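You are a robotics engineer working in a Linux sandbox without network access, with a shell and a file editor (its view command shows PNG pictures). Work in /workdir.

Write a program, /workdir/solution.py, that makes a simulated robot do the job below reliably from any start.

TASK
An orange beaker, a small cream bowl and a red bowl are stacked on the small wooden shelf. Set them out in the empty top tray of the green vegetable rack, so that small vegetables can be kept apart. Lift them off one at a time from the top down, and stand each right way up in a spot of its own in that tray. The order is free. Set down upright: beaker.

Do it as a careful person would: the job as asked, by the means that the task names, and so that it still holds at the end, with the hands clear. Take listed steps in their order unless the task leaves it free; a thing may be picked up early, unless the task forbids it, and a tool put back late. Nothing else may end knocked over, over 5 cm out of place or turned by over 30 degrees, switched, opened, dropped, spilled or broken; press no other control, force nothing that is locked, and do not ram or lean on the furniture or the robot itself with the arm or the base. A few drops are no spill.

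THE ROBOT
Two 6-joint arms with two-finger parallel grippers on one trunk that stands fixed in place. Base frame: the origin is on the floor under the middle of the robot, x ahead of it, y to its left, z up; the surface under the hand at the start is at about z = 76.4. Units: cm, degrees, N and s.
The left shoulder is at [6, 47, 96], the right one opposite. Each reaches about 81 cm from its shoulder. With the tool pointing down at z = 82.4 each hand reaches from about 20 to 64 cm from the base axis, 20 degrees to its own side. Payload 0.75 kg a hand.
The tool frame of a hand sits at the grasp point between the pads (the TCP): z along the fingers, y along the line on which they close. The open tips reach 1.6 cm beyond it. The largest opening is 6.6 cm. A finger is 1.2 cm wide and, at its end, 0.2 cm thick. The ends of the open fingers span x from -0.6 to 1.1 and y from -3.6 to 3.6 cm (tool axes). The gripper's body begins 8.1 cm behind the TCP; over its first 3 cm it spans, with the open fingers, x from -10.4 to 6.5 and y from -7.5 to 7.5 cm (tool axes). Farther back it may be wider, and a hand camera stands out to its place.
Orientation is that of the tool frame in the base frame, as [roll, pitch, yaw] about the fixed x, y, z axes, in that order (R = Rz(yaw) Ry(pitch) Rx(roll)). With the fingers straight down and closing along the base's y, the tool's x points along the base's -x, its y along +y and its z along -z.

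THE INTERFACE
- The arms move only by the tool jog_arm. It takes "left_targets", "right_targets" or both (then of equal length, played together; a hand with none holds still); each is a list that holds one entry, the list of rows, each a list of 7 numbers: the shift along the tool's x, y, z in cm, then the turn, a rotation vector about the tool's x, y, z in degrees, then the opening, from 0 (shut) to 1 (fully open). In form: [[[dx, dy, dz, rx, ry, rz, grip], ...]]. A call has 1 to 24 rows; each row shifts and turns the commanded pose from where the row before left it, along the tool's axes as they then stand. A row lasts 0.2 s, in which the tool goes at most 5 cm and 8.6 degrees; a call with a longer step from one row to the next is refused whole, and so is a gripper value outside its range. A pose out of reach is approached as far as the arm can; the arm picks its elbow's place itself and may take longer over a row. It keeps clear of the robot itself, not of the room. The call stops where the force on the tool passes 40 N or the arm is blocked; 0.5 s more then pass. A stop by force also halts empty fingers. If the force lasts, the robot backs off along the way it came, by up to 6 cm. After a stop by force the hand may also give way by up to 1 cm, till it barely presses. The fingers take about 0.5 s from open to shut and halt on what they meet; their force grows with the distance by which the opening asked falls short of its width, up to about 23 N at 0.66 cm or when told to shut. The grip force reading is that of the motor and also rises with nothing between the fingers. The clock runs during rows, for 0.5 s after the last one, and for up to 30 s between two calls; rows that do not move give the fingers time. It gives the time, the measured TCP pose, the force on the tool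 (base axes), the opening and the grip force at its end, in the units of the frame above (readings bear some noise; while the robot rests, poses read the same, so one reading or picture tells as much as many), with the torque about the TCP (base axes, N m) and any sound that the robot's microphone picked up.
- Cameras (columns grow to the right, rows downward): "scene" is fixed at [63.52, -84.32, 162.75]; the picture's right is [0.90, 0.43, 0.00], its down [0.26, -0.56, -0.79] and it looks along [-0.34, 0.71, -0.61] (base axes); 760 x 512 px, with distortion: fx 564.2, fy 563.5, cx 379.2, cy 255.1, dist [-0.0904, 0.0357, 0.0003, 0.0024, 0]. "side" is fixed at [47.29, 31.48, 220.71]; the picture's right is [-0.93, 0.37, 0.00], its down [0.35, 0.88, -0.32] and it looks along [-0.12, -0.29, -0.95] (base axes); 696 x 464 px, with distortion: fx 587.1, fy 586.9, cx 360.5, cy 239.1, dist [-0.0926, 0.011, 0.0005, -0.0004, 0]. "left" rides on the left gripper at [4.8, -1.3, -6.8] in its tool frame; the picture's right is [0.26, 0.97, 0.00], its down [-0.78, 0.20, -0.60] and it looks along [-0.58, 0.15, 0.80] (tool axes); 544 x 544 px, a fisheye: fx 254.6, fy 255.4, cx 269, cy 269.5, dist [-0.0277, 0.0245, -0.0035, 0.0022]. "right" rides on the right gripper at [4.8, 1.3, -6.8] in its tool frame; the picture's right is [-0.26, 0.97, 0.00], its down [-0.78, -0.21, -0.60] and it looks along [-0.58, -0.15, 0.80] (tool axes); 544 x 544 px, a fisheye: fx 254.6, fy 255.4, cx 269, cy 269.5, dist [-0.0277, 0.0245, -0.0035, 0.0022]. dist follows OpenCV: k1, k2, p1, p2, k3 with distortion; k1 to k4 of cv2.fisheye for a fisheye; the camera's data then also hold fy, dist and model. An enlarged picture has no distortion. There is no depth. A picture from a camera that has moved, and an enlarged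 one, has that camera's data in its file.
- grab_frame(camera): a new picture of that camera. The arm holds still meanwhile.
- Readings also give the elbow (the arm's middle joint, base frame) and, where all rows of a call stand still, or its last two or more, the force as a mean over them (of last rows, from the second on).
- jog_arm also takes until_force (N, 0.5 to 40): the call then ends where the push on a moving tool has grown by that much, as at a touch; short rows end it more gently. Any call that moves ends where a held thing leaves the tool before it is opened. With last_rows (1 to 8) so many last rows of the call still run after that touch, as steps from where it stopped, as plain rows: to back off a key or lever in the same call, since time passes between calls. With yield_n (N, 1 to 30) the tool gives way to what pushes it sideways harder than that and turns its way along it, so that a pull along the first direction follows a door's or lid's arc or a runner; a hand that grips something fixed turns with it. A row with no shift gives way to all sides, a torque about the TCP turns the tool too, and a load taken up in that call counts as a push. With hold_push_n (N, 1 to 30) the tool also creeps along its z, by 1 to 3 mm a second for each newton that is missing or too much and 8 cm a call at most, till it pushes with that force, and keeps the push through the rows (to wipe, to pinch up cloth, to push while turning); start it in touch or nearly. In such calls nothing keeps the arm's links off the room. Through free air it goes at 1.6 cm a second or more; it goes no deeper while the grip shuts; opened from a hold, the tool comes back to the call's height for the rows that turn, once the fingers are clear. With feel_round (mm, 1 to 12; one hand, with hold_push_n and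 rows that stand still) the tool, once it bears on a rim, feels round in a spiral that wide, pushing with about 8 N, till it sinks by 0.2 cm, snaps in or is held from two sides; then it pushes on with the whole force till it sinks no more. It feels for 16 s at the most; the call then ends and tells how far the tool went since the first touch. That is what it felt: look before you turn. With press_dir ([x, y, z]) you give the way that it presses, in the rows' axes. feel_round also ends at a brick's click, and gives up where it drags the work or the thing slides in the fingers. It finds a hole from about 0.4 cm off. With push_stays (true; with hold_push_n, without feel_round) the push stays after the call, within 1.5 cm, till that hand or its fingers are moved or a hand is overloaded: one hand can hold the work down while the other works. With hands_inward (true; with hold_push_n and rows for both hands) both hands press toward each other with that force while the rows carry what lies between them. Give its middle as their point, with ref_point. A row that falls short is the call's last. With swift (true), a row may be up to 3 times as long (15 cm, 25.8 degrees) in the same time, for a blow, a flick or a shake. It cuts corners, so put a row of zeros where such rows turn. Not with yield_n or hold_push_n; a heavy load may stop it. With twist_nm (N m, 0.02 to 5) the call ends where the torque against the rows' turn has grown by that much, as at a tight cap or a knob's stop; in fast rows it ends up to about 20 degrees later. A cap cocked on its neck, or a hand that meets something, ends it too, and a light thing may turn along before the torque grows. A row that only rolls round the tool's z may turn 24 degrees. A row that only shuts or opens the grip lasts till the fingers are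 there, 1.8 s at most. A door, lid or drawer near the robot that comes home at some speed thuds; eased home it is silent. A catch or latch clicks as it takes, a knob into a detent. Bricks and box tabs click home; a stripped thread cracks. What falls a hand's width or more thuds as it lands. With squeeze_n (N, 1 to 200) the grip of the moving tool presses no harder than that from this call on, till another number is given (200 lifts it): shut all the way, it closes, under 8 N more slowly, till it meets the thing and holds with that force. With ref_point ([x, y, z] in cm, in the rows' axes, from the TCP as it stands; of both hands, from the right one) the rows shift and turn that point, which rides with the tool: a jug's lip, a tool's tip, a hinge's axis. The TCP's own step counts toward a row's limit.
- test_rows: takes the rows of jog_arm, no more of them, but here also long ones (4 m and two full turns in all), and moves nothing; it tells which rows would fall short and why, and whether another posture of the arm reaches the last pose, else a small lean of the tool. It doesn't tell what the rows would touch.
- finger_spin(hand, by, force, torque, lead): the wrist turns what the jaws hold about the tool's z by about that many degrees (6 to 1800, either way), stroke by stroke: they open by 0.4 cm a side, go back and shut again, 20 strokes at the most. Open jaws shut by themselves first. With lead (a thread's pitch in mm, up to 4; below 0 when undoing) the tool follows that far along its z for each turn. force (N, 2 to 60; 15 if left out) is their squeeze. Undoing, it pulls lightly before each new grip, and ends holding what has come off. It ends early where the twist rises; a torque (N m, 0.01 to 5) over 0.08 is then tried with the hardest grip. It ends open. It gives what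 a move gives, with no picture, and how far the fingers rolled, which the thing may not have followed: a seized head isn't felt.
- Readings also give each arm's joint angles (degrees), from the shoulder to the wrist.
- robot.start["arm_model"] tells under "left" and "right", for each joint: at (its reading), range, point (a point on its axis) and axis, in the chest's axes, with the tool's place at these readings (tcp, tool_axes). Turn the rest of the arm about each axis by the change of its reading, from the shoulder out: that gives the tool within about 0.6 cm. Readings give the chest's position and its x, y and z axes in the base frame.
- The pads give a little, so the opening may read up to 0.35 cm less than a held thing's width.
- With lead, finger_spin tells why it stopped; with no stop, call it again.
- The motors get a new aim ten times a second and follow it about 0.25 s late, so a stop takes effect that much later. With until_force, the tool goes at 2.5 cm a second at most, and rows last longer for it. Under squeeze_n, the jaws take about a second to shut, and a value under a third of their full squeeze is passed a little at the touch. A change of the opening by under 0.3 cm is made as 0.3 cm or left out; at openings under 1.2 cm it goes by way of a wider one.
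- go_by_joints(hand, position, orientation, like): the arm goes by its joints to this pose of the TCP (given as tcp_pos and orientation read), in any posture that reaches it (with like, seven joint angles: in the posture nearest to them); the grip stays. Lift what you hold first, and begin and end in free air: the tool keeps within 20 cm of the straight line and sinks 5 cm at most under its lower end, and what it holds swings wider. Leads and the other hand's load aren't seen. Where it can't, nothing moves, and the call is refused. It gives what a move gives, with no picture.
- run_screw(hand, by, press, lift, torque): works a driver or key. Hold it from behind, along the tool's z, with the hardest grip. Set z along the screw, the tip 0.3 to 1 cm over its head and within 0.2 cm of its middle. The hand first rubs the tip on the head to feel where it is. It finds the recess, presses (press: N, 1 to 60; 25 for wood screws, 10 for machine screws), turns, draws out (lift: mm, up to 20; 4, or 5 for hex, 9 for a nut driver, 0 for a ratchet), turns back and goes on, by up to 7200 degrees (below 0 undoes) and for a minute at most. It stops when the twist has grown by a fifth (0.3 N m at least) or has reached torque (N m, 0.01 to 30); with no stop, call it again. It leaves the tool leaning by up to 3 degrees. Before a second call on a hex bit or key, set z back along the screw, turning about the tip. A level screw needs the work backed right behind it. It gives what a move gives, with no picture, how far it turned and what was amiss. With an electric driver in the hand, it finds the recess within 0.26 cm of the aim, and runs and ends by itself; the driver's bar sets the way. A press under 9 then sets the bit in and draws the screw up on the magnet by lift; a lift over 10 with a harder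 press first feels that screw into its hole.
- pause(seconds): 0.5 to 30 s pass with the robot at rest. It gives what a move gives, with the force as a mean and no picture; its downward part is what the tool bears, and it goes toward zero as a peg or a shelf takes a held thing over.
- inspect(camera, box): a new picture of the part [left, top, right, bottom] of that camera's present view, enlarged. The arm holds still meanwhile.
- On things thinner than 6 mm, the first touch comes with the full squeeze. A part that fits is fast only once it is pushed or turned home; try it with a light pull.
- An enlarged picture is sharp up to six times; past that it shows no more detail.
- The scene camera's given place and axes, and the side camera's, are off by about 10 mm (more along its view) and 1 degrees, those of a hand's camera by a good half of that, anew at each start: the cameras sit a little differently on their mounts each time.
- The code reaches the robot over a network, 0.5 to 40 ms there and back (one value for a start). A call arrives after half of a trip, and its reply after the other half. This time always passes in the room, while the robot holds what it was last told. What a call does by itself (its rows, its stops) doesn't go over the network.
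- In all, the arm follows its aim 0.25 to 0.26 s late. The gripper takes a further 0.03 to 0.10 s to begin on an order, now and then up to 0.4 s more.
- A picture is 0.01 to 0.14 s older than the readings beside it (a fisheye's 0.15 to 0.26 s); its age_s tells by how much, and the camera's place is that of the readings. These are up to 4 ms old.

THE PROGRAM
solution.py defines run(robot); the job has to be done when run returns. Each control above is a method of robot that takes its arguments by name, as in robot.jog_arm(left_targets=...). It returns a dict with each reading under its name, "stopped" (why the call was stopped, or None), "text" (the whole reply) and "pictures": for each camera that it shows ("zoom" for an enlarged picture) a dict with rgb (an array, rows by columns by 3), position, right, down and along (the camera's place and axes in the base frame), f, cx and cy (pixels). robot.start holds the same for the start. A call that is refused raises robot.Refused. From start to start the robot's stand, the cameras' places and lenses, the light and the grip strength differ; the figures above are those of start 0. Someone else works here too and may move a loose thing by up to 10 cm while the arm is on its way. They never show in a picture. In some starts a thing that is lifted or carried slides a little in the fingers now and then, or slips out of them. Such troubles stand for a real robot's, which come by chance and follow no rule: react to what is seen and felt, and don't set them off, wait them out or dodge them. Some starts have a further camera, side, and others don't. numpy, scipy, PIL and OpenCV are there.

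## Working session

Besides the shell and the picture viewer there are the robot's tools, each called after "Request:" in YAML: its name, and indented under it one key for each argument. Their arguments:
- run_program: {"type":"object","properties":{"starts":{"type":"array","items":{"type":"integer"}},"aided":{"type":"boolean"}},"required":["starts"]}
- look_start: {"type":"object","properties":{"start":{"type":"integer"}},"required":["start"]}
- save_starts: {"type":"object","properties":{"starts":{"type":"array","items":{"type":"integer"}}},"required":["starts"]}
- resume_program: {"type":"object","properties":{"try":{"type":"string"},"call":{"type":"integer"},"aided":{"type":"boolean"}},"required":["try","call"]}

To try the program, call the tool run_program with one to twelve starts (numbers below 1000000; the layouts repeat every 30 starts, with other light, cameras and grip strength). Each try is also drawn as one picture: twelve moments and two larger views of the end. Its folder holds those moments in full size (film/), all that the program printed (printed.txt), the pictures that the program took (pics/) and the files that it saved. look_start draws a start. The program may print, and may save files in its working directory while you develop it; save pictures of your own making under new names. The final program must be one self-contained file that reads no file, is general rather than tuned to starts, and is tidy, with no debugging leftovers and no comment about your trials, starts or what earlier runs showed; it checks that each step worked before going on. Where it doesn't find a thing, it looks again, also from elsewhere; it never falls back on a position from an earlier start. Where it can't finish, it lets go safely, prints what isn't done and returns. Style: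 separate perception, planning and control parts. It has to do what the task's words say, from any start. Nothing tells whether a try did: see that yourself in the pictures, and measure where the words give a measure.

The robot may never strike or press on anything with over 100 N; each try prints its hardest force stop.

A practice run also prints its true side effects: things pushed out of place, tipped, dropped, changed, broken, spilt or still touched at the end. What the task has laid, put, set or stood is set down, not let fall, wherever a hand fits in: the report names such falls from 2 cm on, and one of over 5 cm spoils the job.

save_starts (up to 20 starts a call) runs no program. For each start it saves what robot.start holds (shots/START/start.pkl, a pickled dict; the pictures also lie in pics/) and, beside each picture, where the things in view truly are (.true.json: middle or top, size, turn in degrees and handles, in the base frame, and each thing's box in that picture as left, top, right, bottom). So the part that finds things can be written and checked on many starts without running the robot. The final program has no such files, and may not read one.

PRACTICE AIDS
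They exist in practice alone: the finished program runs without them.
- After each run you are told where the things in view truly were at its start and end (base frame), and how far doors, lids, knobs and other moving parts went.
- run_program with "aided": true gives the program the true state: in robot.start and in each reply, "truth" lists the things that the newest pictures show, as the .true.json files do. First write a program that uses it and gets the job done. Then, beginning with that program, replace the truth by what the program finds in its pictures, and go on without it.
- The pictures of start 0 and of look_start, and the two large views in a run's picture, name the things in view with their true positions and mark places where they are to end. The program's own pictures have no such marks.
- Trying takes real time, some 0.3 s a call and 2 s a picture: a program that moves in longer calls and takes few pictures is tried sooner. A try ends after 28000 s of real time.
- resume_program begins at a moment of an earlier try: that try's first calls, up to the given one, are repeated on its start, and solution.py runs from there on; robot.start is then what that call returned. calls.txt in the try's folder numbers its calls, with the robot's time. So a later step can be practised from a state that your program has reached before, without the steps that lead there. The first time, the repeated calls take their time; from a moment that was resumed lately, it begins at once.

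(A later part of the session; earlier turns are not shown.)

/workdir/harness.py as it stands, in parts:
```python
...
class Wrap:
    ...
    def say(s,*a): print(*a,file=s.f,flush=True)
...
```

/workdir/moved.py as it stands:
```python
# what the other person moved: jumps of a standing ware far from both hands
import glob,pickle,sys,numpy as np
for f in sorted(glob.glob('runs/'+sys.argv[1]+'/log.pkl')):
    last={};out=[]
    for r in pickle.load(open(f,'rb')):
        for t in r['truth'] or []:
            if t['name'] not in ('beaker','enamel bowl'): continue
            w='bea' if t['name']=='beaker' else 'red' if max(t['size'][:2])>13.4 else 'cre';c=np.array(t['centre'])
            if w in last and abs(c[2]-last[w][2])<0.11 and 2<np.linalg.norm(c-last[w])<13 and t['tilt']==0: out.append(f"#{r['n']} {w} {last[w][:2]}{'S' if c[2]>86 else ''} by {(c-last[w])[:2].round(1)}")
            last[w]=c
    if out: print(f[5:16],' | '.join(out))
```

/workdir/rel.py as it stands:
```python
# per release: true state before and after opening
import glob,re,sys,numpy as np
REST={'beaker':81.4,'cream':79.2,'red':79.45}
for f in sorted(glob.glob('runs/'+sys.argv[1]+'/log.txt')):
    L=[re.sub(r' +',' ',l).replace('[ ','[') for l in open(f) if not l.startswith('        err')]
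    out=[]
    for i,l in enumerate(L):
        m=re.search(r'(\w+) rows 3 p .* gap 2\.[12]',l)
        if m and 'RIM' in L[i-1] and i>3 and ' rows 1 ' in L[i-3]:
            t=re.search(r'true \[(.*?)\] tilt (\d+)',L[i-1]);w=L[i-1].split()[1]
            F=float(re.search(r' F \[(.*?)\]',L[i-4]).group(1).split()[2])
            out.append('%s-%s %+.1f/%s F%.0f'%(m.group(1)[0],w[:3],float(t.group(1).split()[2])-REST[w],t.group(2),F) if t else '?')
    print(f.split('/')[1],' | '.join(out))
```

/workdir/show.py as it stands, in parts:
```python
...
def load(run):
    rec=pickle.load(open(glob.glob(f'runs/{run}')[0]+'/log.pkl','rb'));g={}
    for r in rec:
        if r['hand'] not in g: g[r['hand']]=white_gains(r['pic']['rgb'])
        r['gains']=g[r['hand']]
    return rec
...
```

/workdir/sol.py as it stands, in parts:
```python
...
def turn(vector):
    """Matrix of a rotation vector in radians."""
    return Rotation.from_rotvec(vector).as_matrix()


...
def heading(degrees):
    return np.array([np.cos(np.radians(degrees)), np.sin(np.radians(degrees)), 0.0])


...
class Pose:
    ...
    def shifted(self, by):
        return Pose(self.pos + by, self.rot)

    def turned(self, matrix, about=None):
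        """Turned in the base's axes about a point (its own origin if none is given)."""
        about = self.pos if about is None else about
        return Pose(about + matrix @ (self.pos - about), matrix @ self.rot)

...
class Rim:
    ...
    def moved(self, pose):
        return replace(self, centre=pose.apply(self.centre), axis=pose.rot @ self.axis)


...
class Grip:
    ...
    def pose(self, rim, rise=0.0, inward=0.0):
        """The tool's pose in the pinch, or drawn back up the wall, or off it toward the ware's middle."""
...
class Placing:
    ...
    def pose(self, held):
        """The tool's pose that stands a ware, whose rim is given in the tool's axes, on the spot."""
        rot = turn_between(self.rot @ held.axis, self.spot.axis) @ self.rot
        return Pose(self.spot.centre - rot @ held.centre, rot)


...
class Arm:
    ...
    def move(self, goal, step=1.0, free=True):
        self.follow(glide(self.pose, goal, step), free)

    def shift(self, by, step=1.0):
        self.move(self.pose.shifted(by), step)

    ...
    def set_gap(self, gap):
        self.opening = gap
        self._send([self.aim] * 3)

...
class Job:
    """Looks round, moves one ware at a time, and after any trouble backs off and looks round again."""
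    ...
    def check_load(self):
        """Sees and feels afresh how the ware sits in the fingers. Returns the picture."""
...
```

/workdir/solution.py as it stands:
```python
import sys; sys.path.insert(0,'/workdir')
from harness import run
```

Request:
run_program:
  starts: [11,44,45,46,47,48]
  aided: true

```text
start 11: the program ran to its end; ended at 232 s after 215 calls; force stops 0; side effects: none; picture: runs/021_start11/film.png
truly, at the start (base frame, cm): beaker middle [39.0, 18.0, 92.9], turned -90.0 degrees; top vegetable tray top [42.0, -26.0, 76.4], turned -90.0 degrees; enamel bowl middle [39.0, 18.0, 90.0], turned -90.0 degrees; enamel bowl middle [39.0, 18.0, 89.5], turned -90.0 degrees; meter key enter middle [53.6, 27.5, 125.4], slid to -0.0 (shut 0.0, open 0.3); kitchen light switch middle [57.8, 15.0, 130.0], turned to 50.0 degrees (shut 0.0, open 50.0); meter key nine middle [53.6, 27.5, 129.1], slid to -0.0 (shut 0.0, open 0.3); rechargeable lantern middle [42.0, 41.0, 111.8], turned -90.0 degrees; meter key zero middle [53.6, 31.0, 125.4], slid to -0.0 (shut 0.0, open 0.3); green lantern button middle [50.1, 25.5, 89.5], slid to -0.0 (shut 0.0, open 0.3); rechargeable lantern middle [54.5, 25.5, 96.4], turned -90.0 degrees; meter key six middle [53.6, 27.5, 132.8], slid to -0.0 (shut 0.0, open 0.3); meter key eight middle [53.6, 31.0, 129.1], slid to -0.0 (shut 0.0, open 0.3); meter key clear middle [53.6, 34.5, 125.4], slid to -0.0 (shut 0.0, open 0.3); meter key three middle [53.6, 27.5, 136.5], slid to -0.0 (shut 0.0, open 0.3); meter key five middle [53.6, 31.0, 132.8], slid to -0.0 (shut 0.0, open 0.3)
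truly, at the end (base frame, cm): beaker middle [43.0, -45.4, 81.4], turned 173.0 degrees; top vegetable tray top [42.0, -26.0, 76.4], turned -90.0 degrees; enamel bowl middle [42.9, -30.1, 79.2], turned 168.0 degrees; enamel bowl middle [42.6, -15.5, 79.4], turned -178.0 degrees; rechargeable lantern middle [42.0, 41.0, 111.8], turned -90.0 degrees; meter key enter middle [53.6, 27.5, 125.4], slid to -0.0 (shut 0.0, open 0.3); meter key zero middle [53.6, 31.0, 125.4], slid to -0.0 (shut 0.0, open 0.3); meter key clear middle [53.6, 34.5, 125.4], slid to -0.0 (shut 0.0, open 0.3); meter key nine middle [53.6, 27.5, 129.1], slid to -0.0 (shut 0.0, open 0.3); meter key eight middle [53.6, 31.0, 129.1], slid to -0.0 (shut 0.0, open 0.3); meter key seven middle [53.6, 34.5, 129.1], slid to -0.0 (shut 0.0, open 0.3); meter key six middle [53.6, 27.5, 132.8], slid to -0.0 (shut 0.0, open 0.3); meter key five middle [53.6, 31.0, 132.8], slid to -0.0 (shut 0.0, open 0.3); meter key four middle [53.6, 34.5, 132.8], slid to -0.0 (shut 0.0, open 0.3); meter key three middle [53.6, 27.5, 136.5], slid to -0.0 (shut 0.0, open 0.3); meter key two middle [53.6, 31.0, 136.5], slid to -0.0 (shut 0.0, open 0.3)
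truly, parts that move: meter key enter slides from 0 (shut) to 3 (open) mm: -0 at the start, -0 to -0 on the way, -0 at the end; kitchen light switch turns from 0 (shut) to 50 (open) degrees: 50 at the start, 50 to 50 on the way, 50 at the end; meter key nine slides from 0 (shut) to 3 (open) mm: -0 at the start, -0 to -0 on the way, -0 at the end; meter key zero slides from 0 (shut) to 3 (open) mm: -0 at the start, -0 to -0 on the way, -0 at the end; green lantern button slides from 0 (shut) to 3 (open) mm: -0 at the start, -0 to -0 on the way, -0 at the end; meter key six slides from 0 (shut) to 3 (open) mm: -0 at the start, -0 to -0 on the way, -0 at the end; meter key eight slides from 0 (shut) to 3 (open) mm: -0 at the start, -0 to -0 on the way, -0 at the end; meter key clear slides from 0 (shut) to 3 (open) mm: -0 at the start, -0 to -0 on the way, -0 at the end
Trouble: the beaker has been moved
Done.

start 44: the program ran to its end; ended at 226 s after 211 calls; force stops 0; side effects: none; picture: runs/021_start44/film.png
truly, at the start (base frame, cm): beaker middle [39.0, 18.0, 92.9], turned -90.0 degrees; top vegetable tray top [42.0, -26.0, 76.4], turned -90.0 degrees; enamel bowl middle [39.0, 18.0, 90.0], turned -90.0 degrees; enamel bowl middle [39.0, 18.0, 89.5], turned -90.0 degrees; orange lantern button middle [37.6, 41.0, 104.9], slid to -0.0 (shut 0.0, open 0.3); meter key enter middle [53.6, 27.5, 125.4], slid to -0.0 (shut 0.0, open 0.3); rechargeable lantern middle [42.0, 41.0, 111.8], turned -90.0 degrees; meter key nine middle [53.6, 27.5, 129.1], slid to -0.0 (shut 0.0, open 0.3); kitchen light switch middle [57.8, 15.0, 130.0], turned to 50.0 degrees (shut 0.0, open 50.0); meter key zero middle [53.6, 31.0, 125.4], slid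 to -0.0 (shut 0.0, open 0.3); green lantern button middle [50.1, 25.5, 89.5], slid to -0.0 (shut 0.0, open 0.3); rechargeable lantern middle [54.5, 25.5, 96.4], turned -90.0 degrees; meter key six middle [53.6, 27.5, 132.8], slid to -0.0 (shut 0.0, open 0.3); meter key eight middle [53.6, 31.0, 129.1], slid to -0.0 (shut 0.0, open 0.3); meter key clear middle [53.6, 34.5, 125.4], slid to -0.0 (shut 0.0, open 0.3); meter key five middle [53.6, 31.0, 132.8], slid to -0.0 (shut 0.0, open 0.3)
truly, at the end (base frame, cm): beaker middle [42.8, -45.5, 81.4], turned -178.0 degrees; top vegetable tray top [42.0, -26.0, 76.4], turned -90.0 degrees; enamel bowl middle [41.9, -30.1, 79.2], turned -148.0 degrees; enamel bowl middle [44.4, -13.6, 79.4], turned 168.0 degrees; orange lantern button middle [37.6, 41.0, 104.9], slid to -0.0 (shut 0.0, open 0.3); rechargeable lantern middle [42.0, 41.0, 111.8], turned -90.0 degrees; meter key enter middle [53.6, 27.5, 125.4], slid to -0.0 (shut 0.0, open 0.3); meter key zero middle [53.6, 31.0, 125.4], slid to -0.0 (shut 0.0, open 0.3); meter key clear middle [53.6, 34.5, 125.4], slid to -0.0 (shut 0.0, open 0.3); meter key nine middle [53.6, 27.5, 129.1], slid to -0.0 (shut 0.0, open 0.3); meter key eight middle [53.6, 31.0, 129.1], slid to -0.0 (shut 0.0, open 0.3); meter key seven middle [53.6, 34.5, 129.1], slid to -0.0 (shut 0.0, open 0.3); meter key six middle [53.6, 27.5, 132.8], slid to -0.0 (shut 0.0, open 0.3); meter key five middle [53.6, 31.0, 132.8], slid to -0.0 (shut 0.0, open 0.3); meter key four middle [53.6, 34.5, 132.8], slid to -0.0 (shut 0.0, open 0.3); meter key three middle [53.6, 27.5, 136.5], slid to -0.0 (shut 0.0, open 0.3)
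truly, parts that move: orange lantern button slides from 0 (shut) to 3 (open) mm: -0 at the start, -0 to -0 on the way, -0 at the end; meter key enter slides from 0 (shut) to 3 (open) mm: -0 at the start, -0 to -0 on the way, -0 at the end; meter key nine slides from 0 (shut) to 3 (open) mm: -0 at the start, -0 to -0 on the way, -0 at the end; kitchen light switch turns from 0 (shut) to 50 (open) degrees: 50 at the start, 50 to 50 on the way, 50 at the end; meter key zero slides from 0 (shut) to 3 (open) mm: -0 at the start, -0 to -0 on the way, -0 at the end; green lantern button slides from 0 (shut) to 3 (open) mm: -0 at the start, -0 to -0 on the way, -0 at the end; meter key six slides from 0 (shut) to 3 (open) mm: -0 at the start, -0 to -0 on the way, -0 at the end; meter key eight slides from 0 (shut) to 3 (open) mm: -0 at the start, -0 to -0 on the way, -0 at the end
Done.

start 45: the program ran to its end; ended at 209 s after 170 calls; force stops 0; side effects: none; picture: runs/021_start45/film.png
truly, at the start (base frame, cm): beaker middle [39.0, 13.0, 92.9], turned -90.0 degrees; top vegetable tray top [42.0, -31.0, 76.4], turned -90.0 degrees; enamel bowl middle [39.0, 13.0, 90.0], turned -90.0 degrees; enamel bowl middle [39.0, 13.0, 89.5], turned -90.0 degrees; orange lantern button middle [37.6, 36.0, 104.9], slid to -0.0 (shut 0.0, open 0.3); rechargeable lantern middle [42.0, 36.0, 111.8], turned -90.0 degrees; battery charge switch middle [31.8, 51.0, 93.0], turned to -0.0 degrees (shut 0.0, open 50.0); backup power switch middle [31.8, 57.0, 93.0], turned to -0.0 degrees (shut 0.0, open 50.0); meter key clear middle [53.6, 29.5, 125.4], slid to -0.0 (shut 0.0, open 0.3); meter key seven middle [53.6, 29.5, 129.1], slid to -0.0 (shut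 0.0, open 0.3); meter key zero middle [53.6, 26.0, 125.4], slid to -0.0 (shut 0.0, open 0.3); geyser thermostat middle [53.9, 70.0, 108.5], turned to 70.0 degrees (shut 0.0, open 140.0); meter key four middle [53.6, 29.5, 132.8], slid to -0.0 (shut 0.0, open 0.3); meter key eight middle [53.6, 26.0, 129.1], slid to -0.0 (shut 0.0, open 0.3); meter key enter middle [53.6, 22.5, 125.4], slid to -0.0 (shut 0.0, open 0.3); meter key five middle [53.6, 26.0, 132.8], slid to -0.0 (shut 0.0, open 0.3)
truly, at the end (base frame, cm): beaker middle [42.6, -50.9, 81.4], turned -179.0 degrees; top vegetable tray top [42.0, -31.0, 76.4], turned -90.0 degrees; enamel bowl middle [42.2, -35.4, 79.2], turned 141.0 degrees; enamel bowl middle [42.4, -15.5, 79.4], turned -114.0 degrees; orange lantern button middle [37.6, 36.0, 104.9], slid to -0.0 (shut 0.0, open 0.3); rechargeable lantern middle [42.0, 36.0, 111.8], turned -90.0 degrees; meter key zero middle [53.6, 26.0, 125.4], slid to -0.0 (shut 0.0, open 0.3); meter key clear middle [53.6, 29.5, 125.4], slid to -0.0 (shut 0.0, open 0.3); meter key enter middle [53.6, 22.5, 125.4], slid to -0.0 (shut 0.0, open 0.3); meter key eight middle [53.6, 26.0, 129.1], slid to -0.0 (shut 0.0, open 0.3); meter key seven middle [53.6, 29.5, 129.1], slid to -0.0 (shut 0.0, open 0.3); meter key nine middle [53.6, 22.5, 129.1], slid to -0.0 (shut 0.0, open 0.3); meter key five middle [53.6, 26.0, 132.8], slid to -0.0 (shut 0.0, open 0.3); meter key four middle [53.6, 29.5, 132.8], slid to -0.0 (shut 0.0, open 0.3); meter key six middle [53.6, 22.5, 132.8], slid to -0.0 (shut 0.0, open 0.3); meter key two middle [53.6, 26.0, 136.5], slid to -0.0 (shut 0.0, open 0.3)
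truly, parts that move: orange lantern button slides from 0 (shut) to 3 (open) mm: -0 at the start, -0 to -0 on the way, -0 at the end; battery charge switch turns from 0 (shut) to 50 (open) degrees: -0 at the start, -0 to -0 on the way, -0 at the end; backup power switch turns from 0 (shut) to 50 (open) degrees: -0 at the start, -0 to -0 on the way, -0 at the end; meter key clear slides from 0 (shut) to 3 (open) mm: -0 at the start, -0 to -0 on the way, -0 at the end; meter key seven slides from 0 (shut) to 3 (open) mm: -0 at the start, -0 to -0 on the way, -0 at the end; meter key zero slides from 0 (shut) to 3 (open) mm: -0 at the start, -0 to -0 on the way, -0 at the end; geyser thermostat turns from 0 (shut) to 140 (open) degrees: 70 at the start, 70 to 70 on the way, 70 at the end; meter key four slides from 0 (shut) to 3 (open) mm: -0 at the start, -0 to -0 on the way, -0 at the end
Trouble: the beaker has been moved
Done.

start 46: the program ran to its end; ended at 212 s after 194 calls; force stops 0; side effects: none; picture: runs/021_start46/film.png
truly, at the start (base frame, cm): beaker middle [39.0, 23.0, 92.9], turned -90.0 degrees; top vegetable tray top [42.0, -21.0, 76.4], turned -90.0 degrees; enamel bowl middle [39.0, 23.0, 90.0], turned -90.0 degrees; enamel bowl middle [39.0, 23.0, 89.5], turned -90.0 degrees; meter key enter middle [53.6, 32.5, 125.4], slid to -0.0 (shut 0.0, open 0.3); orange lantern button middle [37.6, 46.0, 104.9], slid to -0.0 (shut 0.0, open 0.3); kitchen light switch middle [57.8, 20.0, 130.0], turned to 50.0 degrees (shut 0.0, open 50.0); rechargeable lantern middle [42.0, 46.0, 111.8], turned -90.0 degrees; meter key nine middle [53.6, 32.5, 129.1], slid to -0.0 (shut 0.0, open 0.3); meter key zero middle [53.6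, 36.0, 125.4], slid to -0.0 (shut 0.0, open 0.3); green lantern button middle [50.1, 30.5, 89.5], slid to -0.0 (shut 0.0, open 0.3); rechargeable lantern middle [54.5, 30.5, 96.4], turned -90.0 degrees; meter key six middle [53.6, 32.5, 132.8], slid to -0.0 (shut 0.0, open 0.3); meter key eight middle [53.6, 36.0, 129.1], slid to -0.0 (shut 0.0, open 0.3); meter key clear middle [53.6, 39.5, 125.4], slid to -0.0 (shut 0.0, open 0.3); meter key five middle [53.6, 36.0, 132.8], slid to -0.0 (shut 0.0, open 0.3)
truly, at the end (base frame, cm): beaker middle [45.7, -39.3, 81.4], turned -134.0 degrees; top vegetable tray top [42.0, -21.0, 76.4], turned -90.0 degrees; enamel bowl middle [44.0, -23.3, 79.2], turned -129.0 degrees; enamel bowl middle [42.4, -6.3, 79.4], turned -134.0 degrees; orange lantern button middle [37.6, 46.0, 104.9], slid to -0.0 (shut 0.0, open 0.3); rechargeable lantern middle [42.0, 46.0, 111.8], turned -90.0 degrees; meter key enter middle [53.6, 32.5, 125.4], slid to -0.0 (shut 0.0, open 0.3); meter key zero middle [53.6, 36.0, 125.4], slid to -0.0 (shut 0.0, open 0.3); meter key nine middle [53.6, 32.5, 129.1], slid to -0.0 (shut 0.0, open 0.3); meter key clear middle [53.6, 39.5, 125.4], slid to -0.0 (shut 0.0, open 0.3); meter key eight middle [53.6, 36.0, 129.1], slid to -0.0 (shut 0.0, open 0.3); meter key six middle [53.6, 32.5, 132.8], slid to -0.0 (shut 0.0, open 0.3); meter key seven middle [53.6, 39.5, 129.1], slid to -0.0 (shut 0.0, open 0.3); meter key five middle [53.6, 36.0, 132.8], slid to -0.0 (shut 0.0, open 0.3); meter key four middle [53.6, 39.5, 132.8], slid to -0.0 (shut 0.0, open 0.3); meter key three middle [53.6, 32.5, 136.5], slid to -0.0 (shut 0.0, open 0.3)
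truly, parts that move: meter key enter slides from 0 (shut) to 3 (open) mm: -0 at the start, -0 to -0 on the way, -0 at the end; orange lantern button slides from 0 (shut) to 3 (open) mm: -0 at the start, -0 to -0 on the way, -0 at the end; kitchen light switch turns from 0 (shut) to 50 (open) degrees: 50 at the start, 50 to 50 on the way, 50 at the end; meter key nine slides from 0 (shut) to 3 (open) mm: -0 at the start, -0 to -0 on the way, -0 at the end; meter key zero slides from 0 (shut) to 3 (open) mm: -0 at the start, -0 to -0 on the way, -0 at the end; green lantern button slides from 0 (shut) to 3 (open) mm: -0 at the start, -0 to -0 on the way, -0 at the end; meter key six slides from 0 (shut) to 3 (open) mm: -0 at the start, -0 to -0 on the way, -0 at the end; meter key eight slides from 0 (shut) to 3 (open) mm: -0 at the start, -0 to -0 on the way, -0 at the end
Done.

start 47: the program ran to its end; ended at 215 s after 201 calls; force stops 0; side effects: none; picture: runs/021_start47/film.png
truly, at the start (base frame, cm): beaker middle [39.0, 18.0, 92.9], turned -90.0 degrees; top vegetable tray top [42.0, -26.0, 76.4], turned -90.0 degrees; enamel bowl middle [39.0, 18.0, 90.0], turned -90.0 degrees; enamel bowl middle [39.0, 18.0, 89.5], turned -90.0 degrees; orange lantern button middle [37.6, 41.0, 104.9], slid to -0.0 (shut 0.0, open 0.3); meter key enter middle [53.6, 27.5, 125.4], slid to -0.0 (shut 0.0, open 0.3); rechargeable lantern middle [42.0, 41.0, 111.8], turned -90.0 degrees; meter key nine middle [53.6, 27.5, 129.1], slid to -0.0 (shut 0.0, open 0.3); kitchen light switch middle [57.8, 15.0, 130.0], turned to 50.0 degrees (shut 0.0, open 50.0); meter key zero middle [53.6, 31.0, 125.4], slid to -0.0 (shut 0.0, open 0.3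); green lantern button middle [50.1, 25.5, 89.5], slid to -0.0 (shut 0.0, open 0.3); rechargeable lantern middle [54.5, 25.5, 96.4], turned -90.0 degrees; meter key eight middle [53.6, 31.0, 129.1], slid to -0.0 (shut 0.0, open 0.3); meter key six middle [53.6, 27.5, 132.8], slid to -0.0 (shut 0.0, open 0.3); meter key clear middle [53.6, 34.5, 125.4], slid to -0.0 (shut 0.0, open 0.3); meter key five middle [53.6, 31.0, 132.8], slid to -0.0 (shut 0.0, open 0.3)
truly, at the end (base frame, cm): beaker middle [42.6, -45.8, 81.4], turned -174.0 degrees; top vegetable tray top [42.0, -26.0, 76.4], turned -90.0 degrees; enamel bowl middle [41.5, -31.6, 79.2], turned 168.0 degrees; enamel bowl middle [41.9, -13.1, 79.4], turned 166.0 degrees; orange lantern button middle [37.6, 41.0, 104.9], slid to -0.0 (shut 0.0, open 0.3); rechargeable lantern middle [42.0, 41.0, 111.8], turned -90.0 degrees; meter key enter middle [53.6, 27.5, 125.4], slid to -0.0 (shut 0.0, open 0.3); meter key zero middle [53.6, 31.0, 125.4], slid to -0.0 (shut 0.0, open 0.3); meter key clear middle [53.6, 34.5, 125.4], slid to -0.0 (shut 0.0, open 0.3); meter key nine middle [53.6, 27.5, 129.1], slid to -0.0 (shut 0.0, open 0.3); meter key eight middle [53.6, 31.0, 129.1], slid to -0.0 (shut 0.0, open 0.3); meter key seven middle [53.6, 34.5, 129.1], slid to -0.0 (shut 0.0, open 0.3); meter key six middle [53.6, 27.5, 132.8], slid to -0.0 (shut 0.0, open 0.3); meter key five middle [53.6, 31.0, 132.8], slid to -0.0 (shut 0.0, open 0.3); meter key four middle [53.6, 34.5, 132.8], slid to -0.0 (shut 0.0, open 0.3); meter key three middle [53.6, 27.5, 136.5], slid to -0.0 (shut 0.0, open 0.3)
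truly, parts that move: orange lantern button slides from 0 (shut) to 3 (open) mm: -0 at the start, -0 to -0 on the way, -0 at the end; meter key enter slides from 0 (shut) to 3 (open) mm: -0 at the start, -0 to -0 on the way, -0 at the end; meter key nine slides from 0 (shut) to 3 (open) mm: -0 at the start, -0 to -0 on the way, -0 at the end; kitchen light switch turns from 0 (shut) to 50 (open) degrees: 50 at the start, 50 to 50 on the way, 50 at the end; meter key zero slides from 0 (shut) to 3 (open) mm: -0 at the start, -0 to -0 on the way, -0 at the end; green lantern button slides from 0 (shut) to 3 (open) mm: -0 at the start, -0 to -0 on the way, -0 at the end; meter key eight slides from 0 (shut) to 3 (open) mm: -0 at the start, -0 to -0 on the way, -0 at the end; meter key six slides from 0 (shut) to 3 (open) mm: -0 at the start, -0 to -0 on the way, -0 at the end
Done.

start 48: the program ran to its end; ended at 189 s after 169 calls; force stops 0; side effects: none; picture: runs/021_start48/film.png
truly, at the start (base frame, cm): beaker middle [39.0, 13.0, 92.9], turned -90.0 degrees; top vegetable tray top [42.0, -31.0, 76.4], turned -90.0 degrees; enamel bowl middle [39.0, 13.0, 90.0], turned -90.0 degrees; enamel bowl middle [39.0, 13.0, 89.5], turned -90.0 degrees; meter key enter middle [53.6, 22.5, 125.4], slid to -0.0 (shut 0.0, open 0.3); rechargeable lantern middle [42.0, 36.0, 111.8], turned -90.0 degrees; meter key nine middle [53.6, 22.5, 129.1], slid to -0.0 (shut 0.0, open 0.3); meter key zero middle [53.6, 26.0, 125.4], slid to -0.0 (shut 0.0, open 0.3); kitchen light switch middle [57.8, 10.0, 130.0], turned to 50.0 degrees (shut 0.0, open 50.0); green lantern button middle [50.1, 20.5, 89.5], slid to -0.0 (shut 0.0, open 0.3);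 rechargeable lantern middle [54.5, 20.5, 96.4], turned -90.0 degrees; meter key eight middle [53.6, 26.0, 129.1], slid to -0.0 (shut 0.0, open 0.3); meter key six middle [53.6, 22.5, 132.8], slid to -0.0 (shut 0.0, open 0.3); meter key clear middle [53.6, 29.5, 125.4], slid to -0.0 (shut 0.0, open 0.3); meter key five middle [53.6, 26.0, 132.8], slid to -0.0 (shut 0.0, open 0.3); meter key seven middle [53.6, 29.5, 129.1], slid to -0.0 (shut 0.0, open 0.3)
truly, at the end (base frame, cm): beaker middle [41.6, -50.7, 81.4], turned 162.0 degrees; top vegetable tray top [42.0, -31.0, 76.4], turned -90.0 degrees; enamel bowl middle [42.5, -35.4, 79.2], turned 134.0 degrees; enamel bowl middle [41.1, -14.1, 79.4], turned -115.0 degrees; rechargeable lantern middle [42.0, 36.0, 111.8], turned -90.0 degrees; meter key zero middle [53.6, 26.0, 125.4], slid to -0.0 (shut 0.0, open 0.3); meter key clear middle [53.6, 29.5, 125.4], slid to -0.0 (shut 0.0, open 0.3); meter key enter middle [53.6, 22.5, 125.4], slid to -0.0 (shut 0.0, open 0.3); meter key eight middle [53.6, 26.0, 129.1], slid to -0.0 (shut 0.0, open 0.3); meter key seven middle [53.6, 29.5, 129.1], slid to -0.0 (shut 0.0, open 0.3); meter key nine middle [53.6, 22.5, 129.1], slid to -0.0 (shut 0.0, open 0.3); meter key five middle [53.6, 26.0, 132.8], slid to -0.0 (shut 0.0, open 0.3); meter key four middle [53.6, 29.5, 132.8], slid to -0.0 (shut 0.0, open 0.3); meter key six middle [53.6, 22.5, 132.8], slid to -0.0 (shut 0.0, open 0.3); meter key two middle [53.6, 26.0, 136.5], slid to -0.0 (shut 0.0, open 0.3); meter key one middle [53.6, 29.5, 136.5], slid to -0.0 (shut 0.0, open 0.3)
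truly, parts that move: meter key enter slides from 0 (shut) to 3 (open) mm: -0 at the start, -0 to -0 on the way, -0 at the end; meter key nine slides from 0 (shut) to 3 (open) mm: -0 at the start, -0 to -0 on the way, -0 at the end; meter key zero slides from 0 (shut) to 3 (open) mm: -0 at the start, -0 to -0 on the way, -0 at the end; kitchen light switch turns from 0 (shut) to 50 (open) degrees: 50 at the start, 50 to 50 on the way, 50 at the end; green lantern button slides from 0 (shut) to 3 (open) mm: -0 at the start, -0 to -0 on the way, -0 at the end; meter key eight slides from 0 (shut) to 3 (open) mm: -0 at the start, -0 to -0 on the way, -0 at the end; meter key six slides from 0 (shut) to 3 (open) mm: -0 at the start, -0 to -0 on the way, -0 at the end; meter key clear slides from 0 (shut) to 3 (open) mm: -0 at the start, -0 to -0 on the way, -0 at the end
Done.
```

```bash
cd /workdir && python3 rel.py '021*' && python3 moved.py '021*'; grep -h -B2 -A12 'not in the hand' runs/01[0-5]*/log.txt | grep -v '^        err' | sed -e 's/  */ /g' | cut -c1-170 | head -60
cat > dev_drop.py <<'E'
"""practice only: opens the fingers during a lift to exercise the recovery"""
import sys,os; sys.path.insert(0,'/workdir')
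import harness,sol,json,numpy as np
def run(robot):
    # scenarios are consumed from a queue, one per try
    d='/workdir/queue';sc=None
    for n in sorted(os.listdir(d)):
        try: os.rename(f'{d}/{n}',f'/workdir/taken/{n}')
        except OSError: continue
        sc=json.load(open(f'/workdir/taken/{n}'));break
    print('scenario',sc)
    def main(W):
        lift=sol.Job.lift;count=[0]
        def lift2(job):
            arm=job.load.arm
            if job.load.held.ware.name.startswith(sc['ware']):
                count[0]+=1
                if count[0]==sc.get('nth',1):
                    goal=arm.pose.shifted(sc['rise']*sol.UP)
                    arm.move(goal,0.7)
                    rim=job.load.held.moved(arm.pose)
                    goal=arm.pose.turned(sol.turn(np.radians(sc.get('tilt',0))*sol.heading(sc.get('dir',0))),rim.middle).shifted(np.array(sc.get('off',[0,0,0])))
                    arm.move(goal,0.7)
                    arm.set_gap(2.5);arm.shift(2*sol.UP);arm.set_gap(0.0);W.say('DROPPED',sc)
                    job.check_load()
            lift(job)
        sol.Job.lift=lift2
        sol.run(W)
    harness.run(robot,main)
E
cat > q.py <<'E'
import sys,json,os,shutil
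for d in('queue','taken'): shutil.rmtree(d,ignore_errors=True);os.makedirs(d);os.chmod(d,0o777)
for i,s in enumerate(eval(sys.argv[1])): json.dump(s,open(f'queue/{i:02}','w'))
E
python3 q.py "[dict(ware='beaker',rise=4),dict(ware='beaker',rise=5,tilt=20,dir=0),dict(ware='cream',rise=4),dict(ware='red',rise=4)]"; cp dev_drop.py solution.py
```

```text
021_start11 l-bea +0.3/7 F9 | r-bea +0.1/3 F12 | l-cre +0.3/6 F5 | r-cre +0.1/2 F11 | l-red +0.3/6 F8
021_start44 l-bea +0.2/4 F10 | r-bea +0.1/2 F17 | l-cre +0.1/3 F8 | r-cre +0.1/2 F10 | l-red +0.1/3 F7
021_start45 l-bea +0.1/2 F11 | r-bea +0.1/1 F16 | r-cre +0.1/3 F12 | r-red -0.0/0 F13
021_start46 l-bea +0.0/0 F12 | r-bea +0.2/5 F13 | l-cre +0.2/4 F8 | r-cre +0.1/2 F10 | l-red +0.1/2 F8
021_start47 l-bea +0.5/6 F5 | r-bea +0.1/1 F16 | l-cre +0.1/3 F7 | r-cre +0.0/1 F12 | l-red +0.1/2 F7
021_start48 l-bea +0.1/3 F10 | r-bea +0.1/2 F16 | r-cre +0.1/3 F11 | r-red +0.0/1 F10
021_start11 #51 bea [36.1 -9.4] by [ 0.7 -9.4]
021_start45 #49 bea [ 34.3 -11.8] by [ 1.7 -5.7]
 ~~~~~~~~~~~~~~~^^
 File "/workdir/sol.py", line 1197, in check_load
 raise Trouble(f"the {held.ware.name} is not in the hand")
sol.Trouble: the red bowl is not in the hand

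mounts [('left', array([ 0.64, -0.2 , 0.21]), 0.95), ('right', array([ 0.55, 0.4 , -0.39]), 0.97)] real s 157
--
 #85 grab_frame left pic 30
 RIM cream bowl [36.74 17.13 99.31] tilt 21.1 sup 0.69 ext 0.28 pinch [ 0.91 -3.04 -3.21] [ 0.1 0.55 -0.83] true [38.8 17.9 90. ] tilt 0
PRINT Trouble: the cream bowl is not in the hand
 #86 t100 left rows 10 p [ 17.17 26.27 115.64] gap 6.57 gf 0.1 F [ 1.7 -3.2 -4.9] 
 #87 grab_frame right pic 31
 TRAY [ 41.66 -26.31 76.55] 90.9 [-0.63 -1.11 0. ] 102.4
 RIM beaker [ 43.72 -44.7 86.28] tilt 1.3 sup 1.00 ext 1.00 pinch [ 0.14 -14.05 23.53] [-0.12 -0. -0.99] true [ 43.7 -44.4 81.4] tilt 0
 RIM cream bowl NONE [38.8, 17.9, 90.0]
 RIM red bowl NONE [39.0, 18.0, 89.5]
 #88 t104 left rows 16 p [ 38.96 19.97 111. ] gap 6.57 gf 0.0 F [-13.3 10.7 -10.4] 
 #89 grab_frame left pic 32
 RIM cream bowl [38.83 19.93 92.61] tilt 5.3 sup 1.00 ext 1.00 pinch [ 5.71 -1.57 18.21] [-0.01 0.08 -1. ] true [38.8 17.9 90. ] tilt 0
 RIM red bowl [39.07 20.09 92.73] tilt 4.2 sup 0.92 ext 0.92 pinch [ 4.65 -5.85 17.89] [-0.01 0.06 -1. ] true [39. 18. 89.5] tilt 0
--
 #19 grab_frame left pic 9
 RIM beaker NONE [38.8, 18.1, 92.9]
PRINT Trouble: the beaker is not in the hand
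 #20 t25 left rows 10 p [ 17.17 25.9 115.44] gap 6.59 gf 0.0 F [ 6.2 -10.3 7. ] 
 #21 grab_frame right pic 10
 TRAY [ 41.41 -26.52 76.52] 88.0 [-2.99 1.31 0. ] 108.0
 RIM beaker NONE [38.8, 18.1, 92.9]
 RIM cream bowl NONE [39.0, 18.0, 90.0]
 RIM red bowl NONE [39.0, 18.0, 89.5]
 #22 t29 left rows 16 p [ 39.35 19.53 111.1 ] gap 6.59 gf 0.0 F [-18.2 14.8 -13.6] 
 #23 grab_frame left pic 11
 RIM beaker [39.26 18.87 97.77] tilt 2.3 sup 0.96 ext 0.96 pinch [ 2.46 -1.57 13.29] [ 0.01 0.02 -1. ] true [38.8 18.1 92.9] tilt 0
 RIM cream bowl [39.51 19.06 92.59] tilt 2.8 sup 0.95 ext 0.70 pinch [ 2.98 -4.42 18.29] [-0.01 0.03 -1. ] true [39. 18. 90.] tilt 0
--
 #89 grab_frame left pic 31
 RIM cream bowl NONE [38.5, 17.8, 90.0]
PRINT Trouble: the cream bowl is not in the hand
 #90 t103 left rows 10 p [ 17.16 26.18 115.44] gap 6.61 gf 0.1 F [ 1. -0.9 -9.4] 
 #91 grab_frame right pic 32
 TRAY [ 42.26 -25.56 76.72] 89.2 [0.18 2.69 0. ] 91.2
 RIM beaker [ 43.63 -44.14 86.36] tilt 1.2 sup 1.00 ext 1.00 pinch [ 1.02 -15.02 23.26] [-0.11 0.01 -0.99] true [ 43.7 -44.5 81.4] tilt 0
 RIM cream bowl NONE [38.5, 17.8, 90.0]
 RIM red bowl NONE [38.9, 17.9, 89.5]
 #92 t108 left rows 16 p [ 39.51 18.68 111.24] gap 6.61 gf 0.0 F [-18.2 14.8 -14.4] 
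 #93 grab_frame left pic 33
 RIM cream bowl [39.49 18.19 92.65] tilt 2.1 sup 1.00 ext 1.00 pinch [ 4.74 -3.12 18.32] [-0.05 0.01 -1. ] true [38.5 17.8 90. ] tilt 0
 RIM red bowl [40. 18.44 92.75] tilt 0.8 sup 0.90 ext 0.90 pinch [-2.34 -6.27 18.61] [-0.03 -0.01 -1. ] true [38.9 17.9 89.5] tilt 0
```

Request:
run_program:
  starts: [49,50,51,52]
  aided: true

```text
start 49: the program ran to its end; ended at 247 s after 228 calls; force stops 0; side effects: none; picture: runs/022_start49/film.png
truly, at the start (base frame, cm): beaker middle [39.0, 23.0, 92.9], turned -90.0 degrees; top vegetable tray top [42.0, -21.0, 76.4], turned -90.0 degrees; enamel bowl middle [39.0, 23.0, 90.0], turned -90.0 degrees; enamel bowl middle [39.0, 23.0, 89.5], turned -90.0 degrees; meter key enter middle [53.6, 32.5, 125.4], slid to -0.0 (shut 0.0, open 0.3); kitchen light switch middle [57.8, 20.0, 130.0], turned to 50.0 degrees (shut 0.0, open 50.0); orange lantern button middle [37.6, 46.0, 104.9], slid to -0.0 (shut 0.0, open 0.3); meter key nine middle [53.6, 32.5, 129.1], slid to -0.0 (shut 0.0, open 0.3); rechargeable lantern middle [42.0, 46.0, 111.8], turned -90.0 degrees; green lantern button middle [50.1, 30.5, 89.5], slid to -0.0 (shut 0.0, open 0.3); rechargeable lantern middle [54.5, 30.5, 96.4], turned -90.0 degrees; meter key six middle [53.6, 32.5, 132.8], slid to -0.0 (shut 0.0, open 0.3); meter key three middle [53.6, 32.5, 136.5], slid to -0.0 (shut 0.0, open 0.3); meter key two middle [53.6, 36.0, 136.5], slid to -0.0 (shut 0.0, open 0.3); galley light switch middle [57.8, 20.0, 142.0], turned to 50.0 degrees (shut 0.0, open 50.0)
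truly, at the end (base frame, cm): beaker middle [43.5, -40.4, 81.4], turned -145.0 degrees; top vegetable tray top [42.0, -21.0, 76.4], turned -90.0 degrees; enamel bowl middle [43.1, -25.9, 79.2], turned -169.0 degrees; enamel bowl middle [43.3, -7.5, 79.4], turned -133.0 degrees; orange lantern button middle [37.6, 46.0, 104.9], slid to -0.0 (shut 0.0, open 0.3); rechargeable lantern middle [42.0, 46.0, 111.8], turned -90.0 degrees; meter key enter middle [53.6, 32.5, 125.4], slid to -0.0 (shut 0.0, open 0.3); meter key nine middle [53.6, 32.5, 129.1], slid to -0.0 (shut 0.0, open 0.3); meter key six middle [53.6, 32.5, 132.8], slid to -0.0 (shut 0.0, open 0.3); meter key three middle [53.6, 32.5, 136.5], slid to -0.0 (shut 0.0, open 0.3); meter key two middle [53.6, 36.0, 136.5], slid to -0.0 (shut 0.0, open 0.3); green lantern button middle [50.1, 30.5, 89.5], slid to -0.0 (shut 0.0, open 0.3); kitchen light switch middle [57.8, 20.0, 130.0], turned to 50.0 degrees (shut 0.0, open 50.0); meter key one middle [53.6, 39.5, 136.5], slid to -0.0 (shut 0.0, open 0.3); rechargeable lantern middle [54.5, 30.5, 96.4], turned -90.0 degrees
truly, parts that move: meter key enter slides from 0 (shut) to 3 (open) mm: -0 at the start, -0 to -0 on the way, -0 at the end; kitchen light switch turns from 0 (shut) to 50 (open) degrees: 50 at the start, 50 to 50 on the way, 50 at the end; orange lantern button slides from 0 (shut) to 3 (open) mm: -0 at the start, -0 to -0 on the way, -0 at the end; meter key nine slides from 0 (shut) to 3 (open) mm: -0 at the start, -0 to -0 on the way, -0 at the end; green lantern button slides from 0 (shut) to 3 (open) mm: -0 at the start, -0 to -0 on the way, -0 at the end; meter key six slides from 0 (shut) to 3 (open) mm: -0 at the start, -0 to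 -0 on the way, -0 at the end; meter key three slides from 0 (shut) to 3 (open) mm: -0 at the start, -0 to -0 on the way, -0 at the end; meter key two slides from 0 (shut) to 3 (open) mm: -0 at the start, -0 to -0 on the way, -0 at the end
scenario {'ware': 'red', 'rise': 4}
Trouble: the red bowl is not in the hand
Done.

start 50: the program ran to its end; ended at 252 s after 222 calls; force stops 0; side effects: none; picture: runs/022_start50/film.png
truly, at the start (base frame, cm): beaker middle [39.0, 18.0, 92.9], turned -90.0 degrees; top vegetable tray top [42.0, -26.0, 76.4], turned -90.0 degrees; enamel bowl middle [39.0, 18.0, 90.0], turned -90.0 degrees; enamel bowl middle [39.0, 18.0, 89.5], turned -90.0 degrees; orange lantern button middle [37.6, 41.0, 104.9], slid to -0.0 (shut 0.0, open 0.3); meter key enter middle [53.6, 27.5, 125.4], slid to -0.0 (shut 0.0, open 0.3); rechargeable lantern middle [42.0, 41.0, 111.8], turned -90.0 degrees; meter key nine middle [53.6, 27.5, 129.1], slid to -0.0 (shut 0.0, open 0.3); kitchen light switch middle [57.8, 15.0, 130.0], turned to 50.0 degrees (shut 0.0, open 50.0); green lantern button middle [50.1, 25.5, 89.5], slid to -0.0 (shut 0.0, open 0.3); rechargeable lantern middle [54.5, 25.5, 96.4], turned -90.0 degrees; meter key six middle [53.6, 27.5, 132.8], slid to -0.0 (shut 0.0, open 0.3); meter key three middle [53.6, 27.5, 136.5], slid to -0.0 (shut 0.0, open 0.3); galley light switch middle [57.8, 15.0, 142.0], turned to 50.0 degrees (shut 0.0, open 50.0)
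truly, at the end (base frame, cm): beaker middle [42.9, -45.3, 81.4], turned -172.0 degrees; top vegetable tray top [42.0, -26.0, 76.4], turned -90.0 degrees; enamel bowl middle [41.4, -31.2, 79.2], turned 112.0 degrees; enamel bowl middle [42.2, -12.2, 79.4], turned -130.0 degrees; orange lantern button middle [37.6, 41.0, 104.9], slid to -0.0 (shut 0.0, open 0.3); rechargeable lantern middle [42.0, 41.0, 111.8], turned -90.0 degrees; meter key enter middle [53.6, 27.5, 125.4], slid to -0.0 (shut 0.0, open 0.3); meter key nine middle [53.6, 27.5, 129.1], slid to -0.0 (shut 0.0, open 0.3); meter key six middle [53.6, 27.5, 132.8], slid to -0.0 (shut 0.0, open 0.3); meter key three middle [53.6, 27.5, 136.5], slid to -0.0 (shut 0.0, open 0.3); green lantern button middle [50.1, 25.5, 89.5], slid to -0.0 (shut 0.0, open 0.3); rechargeable lantern middle [54.5, 25.5, 96.4], turned -90.0 degrees
truly, parts that move: orange lantern button slides from 0 (shut) to 3 (open) mm: -0 at the start, -0 to -0 on the way, -0 at the end; meter key enter slides from 0 (shut) to 3 (open) mm: -0 at the start, -0 to -0 on the way, -0 at the end; meter key nine slides from 0 (shut) to 3 (open) mm: -0 at the start, -0 to -0 on the way, -0 at the end; kitchen light switch turns from 0 (shut) to 50 (open) degrees: 50 at the start, 50 to 50 on the way, 50 at the end; green lantern button slides from 0 (shut) to 3 (open) mm: -0 at the start, -0 to -0 on the way, -0 at the end; meter key six slides from 0 (shut) to 3 (open) mm: -0 at the start, -0 to -0 on the way, -0 at the end; meter key three slides from 0 (shut) to 3 (open) mm: -0 at the start, -0 to -0 on the way, -0 at the end; galley light switch turns from 0 (shut) to 50 (open) degrees: 50 at the start, 50 to 50 on the way, 50 at the end
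scenario {'ware': 'beaker', 'rise': 4}
Trouble: the beaker is not in the hand
Done.

start 51: the program ran to its end; ended at 239 s after 222 calls; force stops 0; side effects: none; picture: runs/022_start51/film.png
truly, at the start (base frame, cm): beaker middle [39.0, 23.0, 92.9], turned -90.0 degrees; top vegetable tray top [42.0, -21.0, 76.4], turned -90.0 degrees; enamel bowl middle [39.0, 23.0, 90.0], turned -90.0 degrees; enamel bowl middle [39.0, 23.0, 89.5], turned -90.0 degrees; meter key enter middle [53.6, 32.5, 125.4], slid to -0.0 (shut 0.0, open 0.3); orange lantern button middle [37.6, 46.0, 104.9], slid to -0.0 (shut 0.0, open 0.3); rechargeable lantern middle [42.0, 46.0, 111.8], turned -90.0 degrees; meter key nine middle [53.6, 32.5, 129.1], slid to -0.0 (shut 0.0, open 0.3); kitchen light switch middle [57.8, 20.0, 130.0], turned to 50.0 degrees (shut 0.0, open 50.0); meter key zero middle [53.6, 36.0, 125.4], slid to -0.0 (shut 0.0, open 0.3); meter key eight middle [53.6, 36.0, 129.1], slid to -0.0 (shut 0.0, open 0.3); green lantern button middle [50.1, 30.5, 89.5], slid to -0.0 (shut 0.0, open 0.3); meter key six middle [53.6, 32.5, 132.8], slid to -0.0 (shut 0.0, open 0.3); rechargeable lantern middle [54.5, 30.5, 96.4], turned -90.0 degrees; meter key clear middle [53.6, 39.5, 125.4], slid to -0.0 (shut 0.0, open 0.3); meter key five middle [53.6, 36.0, 132.8], slid to -0.0 (shut 0.0, open 0.3)
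truly, at the end (base frame, cm): beaker middle [43.6, -40.5, 81.4], turned -150.0 degrees; top vegetable tray top [42.0, -21.0, 76.4], turned -90.0 degrees; enamel bowl middle [43.0, -24.0, 79.2], turned -133.0 degrees; enamel bowl middle [43.7, -7.7, 79.4], turned -133.0 degrees; orange lantern button middle [37.6, 46.0, 104.9], slid to -0.0 (shut 0.0, open 0.3); rechargeable lantern middle [42.0, 46.0, 111.8], turned -90.0 degrees; meter key enter middle [53.6, 32.5, 125.4], slid to -0.0 (shut 0.0, open 0.3); meter key zero middle [53.6, 36.0, 125.4], slid to -0.0 (shut 0.0, open 0.3); meter key nine middle [53.6, 32.5, 129.1], slid to -0.0 (shut 0.0, open 0.3); meter key clear middle [53.6, 39.5, 125.4], slid to -0.0 (shut 0.0, open 0.3); meter key eight middle [53.6, 36.0, 129.1], slid to -0.0 (shut 0.0, open 0.3); meter key six middle [53.6, 32.5, 132.8], slid to -0.0 (shut 0.0, open 0.3); meter key seven middle [53.6, 39.5, 129.1], slid to -0.0 (shut 0.0, open 0.3); meter key five middle [53.6, 36.0, 132.8], slid to -0.0 (shut 0.0, open 0.3); meter key four middle [53.6, 39.5, 132.8], slid to -0.0 (shut 0.0, open 0.3); meter key three middle [53.6, 32.5, 136.5], slid to -0.0 (shut 0.0, open 0.3)
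truly, parts that move: meter key enter slides from 0 (shut) to 3 (open) mm: -0 at the start, -0 to -0 on the way, -0 at the end; orange lantern button slides from 0 (shut) to 3 (open) mm: -0 at the start, -0 to -0 on the way, -0 at the end; meter key nine slides from 0 (shut) to 3 (open) mm: -0 at the start, -0 to -0 on the way, -0 at the end; kitchen light switch turns from 0 (shut) to 50 (open) degrees: 50 at the start, 50 to 50 on the way, 50 at the end; meter key zero slides from 0 (shut) to 3 (open) mm: -0 at the start, -0 to -0 on the way, -0 at the end; meter key eight slides from 0 (shut) to 3 (open) mm: -0 at the start, -0 to -0 on the way, -0 at the end; green lantern button slides from 0 (shut) to 3 (open) mm: -0 at the start, -0 to -0 on the way, -0 at the end; meter key six slides from 0 (shut) to 3 (open) mm: -0 at the start, -0 to -0 on the way, -0 at the end
scenario {'ware': 'cream', 'rise': 4}
Trouble: the cream bowl is not in the hand
Done.

start 52: the program ran to its end; ended at 251 s after 224 calls; force stops 0; side effects: none; picture: runs/022_start52/film.png
truly, at the start (base frame, cm): beaker middle [39.0, 18.0, 92.9], turned -90.0 degrees; top vegetable tray top [42.0, -26.0, 76.4], turned -90.0 degrees; enamel bowl middle [39.0, 18.0, 90.0], turned -90.0 degrees; enamel bowl middle [39.0, 18.0, 89.5], turned -90.0 degrees; orange lantern button middle [37.6, 41.0, 104.9], slid to -0.0 (shut 0.0, open 0.3); rechargeable lantern middle [42.0, 41.0, 111.8], turned -90.0 degrees; meter key enter middle [53.6, 27.5, 125.4], slid to -0.0 (shut 0.0, open 0.3); meter key nine middle [53.6, 27.5, 129.1], slid to -0.0 (shut 0.0, open 0.3); meter key zero middle [53.6, 31.0, 125.4], slid to -0.0 (shut 0.0, open 0.3); kitchen light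 switch middle [57.8, 15.0, 130.0], turned to 50.0 degrees (shut 0.0, open 50.0); green lantern button middle [50.1, 25.5, 89.5], slid to -0.0 (shut 0.0, open 0.3); rechargeable lantern middle [54.5, 25.5, 96.4], turned -90.0 degrees; meter key eight middle [53.6, 31.0, 129.1], slid to -0.0 (shut 0.0, open 0.3); meter key six middle [53.6, 27.5, 132.8], slid to -0.0 (shut 0.0, open 0.3); meter key clear middle [53.6, 34.5, 125.4], slid to -0.0 (shut 0.0, open 0.3); meter key five middle [53.6, 31.0, 132.8], slid to -0.0 (shut 0.0, open 0.3)
truly, at the end (base frame, cm): beaker middle [43.8, -45.5, 81.4], turned -134.0 degrees; top vegetable tray top [42.0, -26.0, 76.4], turned -90.0 degrees; enamel bowl middle [42.1, -31.4, 79.2], turned -151.0 degrees; enamel bowl middle [43.9, -12.9, 79.4], turned 167.0 degrees; orange lantern button middle [37.6, 41.0, 104.9], slid to -0.0 (shut 0.0, open 0.3); rechargeable lantern middle [42.0, 41.0, 111.8], turned -90.0 degrees; meter key enter middle [53.6, 27.5, 125.4], slid to -0.0 (shut 0.0, open 0.3); meter key zero middle [53.6, 31.0, 125.4], slid to -0.0 (shut 0.0, open 0.3); meter key clear middle [53.6, 34.5, 125.4], slid to -0.0 (shut 0.0, open 0.3); meter key nine middle [53.6, 27.5, 129.1], slid to -0.0 (shut 0.0, open 0.3); meter key eight middle [53.6, 31.0, 129.1], slid to -0.0 (shut 0.0, open 0.3); battery charge switch middle [31.8, 56.0, 93.0], turned to -0.0 degrees (shut 0.0, open 50.0); meter key six middle [53.6, 27.5, 132.8], slid to -0.0 (shut 0.0, open 0.3); meter key five middle [53.6, 31.0, 132.8], slid to -0.0 (shut 0.0, open 0.3); meter key three middle [53.6, 27.5, 136.5], slid to -0.0 (shut 0.0, open 0.3); green lantern button middle [50.1, 25.5, 89.5], slid to -0.0 (shut 0.0, open 0.3)
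truly, parts that move: orange lantern button slides from 0 (shut) to 3 (open) mm: -0 at the start, -0 to -0 on the way, -0 at the end; meter key enter slides from 0 (shut) to 3 (open) mm: -0 at the start, -0 to -0 on the way, -0 at the end; meter key nine slides from 0 (shut) to 3 (open) mm: -0 at the start, -0 to -0 on the way, -0 at the end; meter key zero slides from 0 (shut) to 3 (open) mm: -0 at the start, -0 to -0 on the way, -0 at the end; kitchen light switch turns from 0 (shut) to 50 (open) degrees: 50 at the start, 50 to 50 on the way, 50 at the end; green lantern button slides from 0 (shut) to 3 (open) mm: -0 at the start, -0 to -0 on the way, -0 at the end; meter key eight slides from 0 (shut) to 3 (open) mm: -0 at the start, -0 to -0 on the way, -0 at the end; meter key six slides from 0 (shut) to 3 (open) mm: -0 at the start, -0 to -0 on the way, -0 at the end
scenario {'ware': 'beaker', 'rise': 5, 'tilt': 20, 'dir': 0}
Trouble: the beaker is not in the hand
Done.
```

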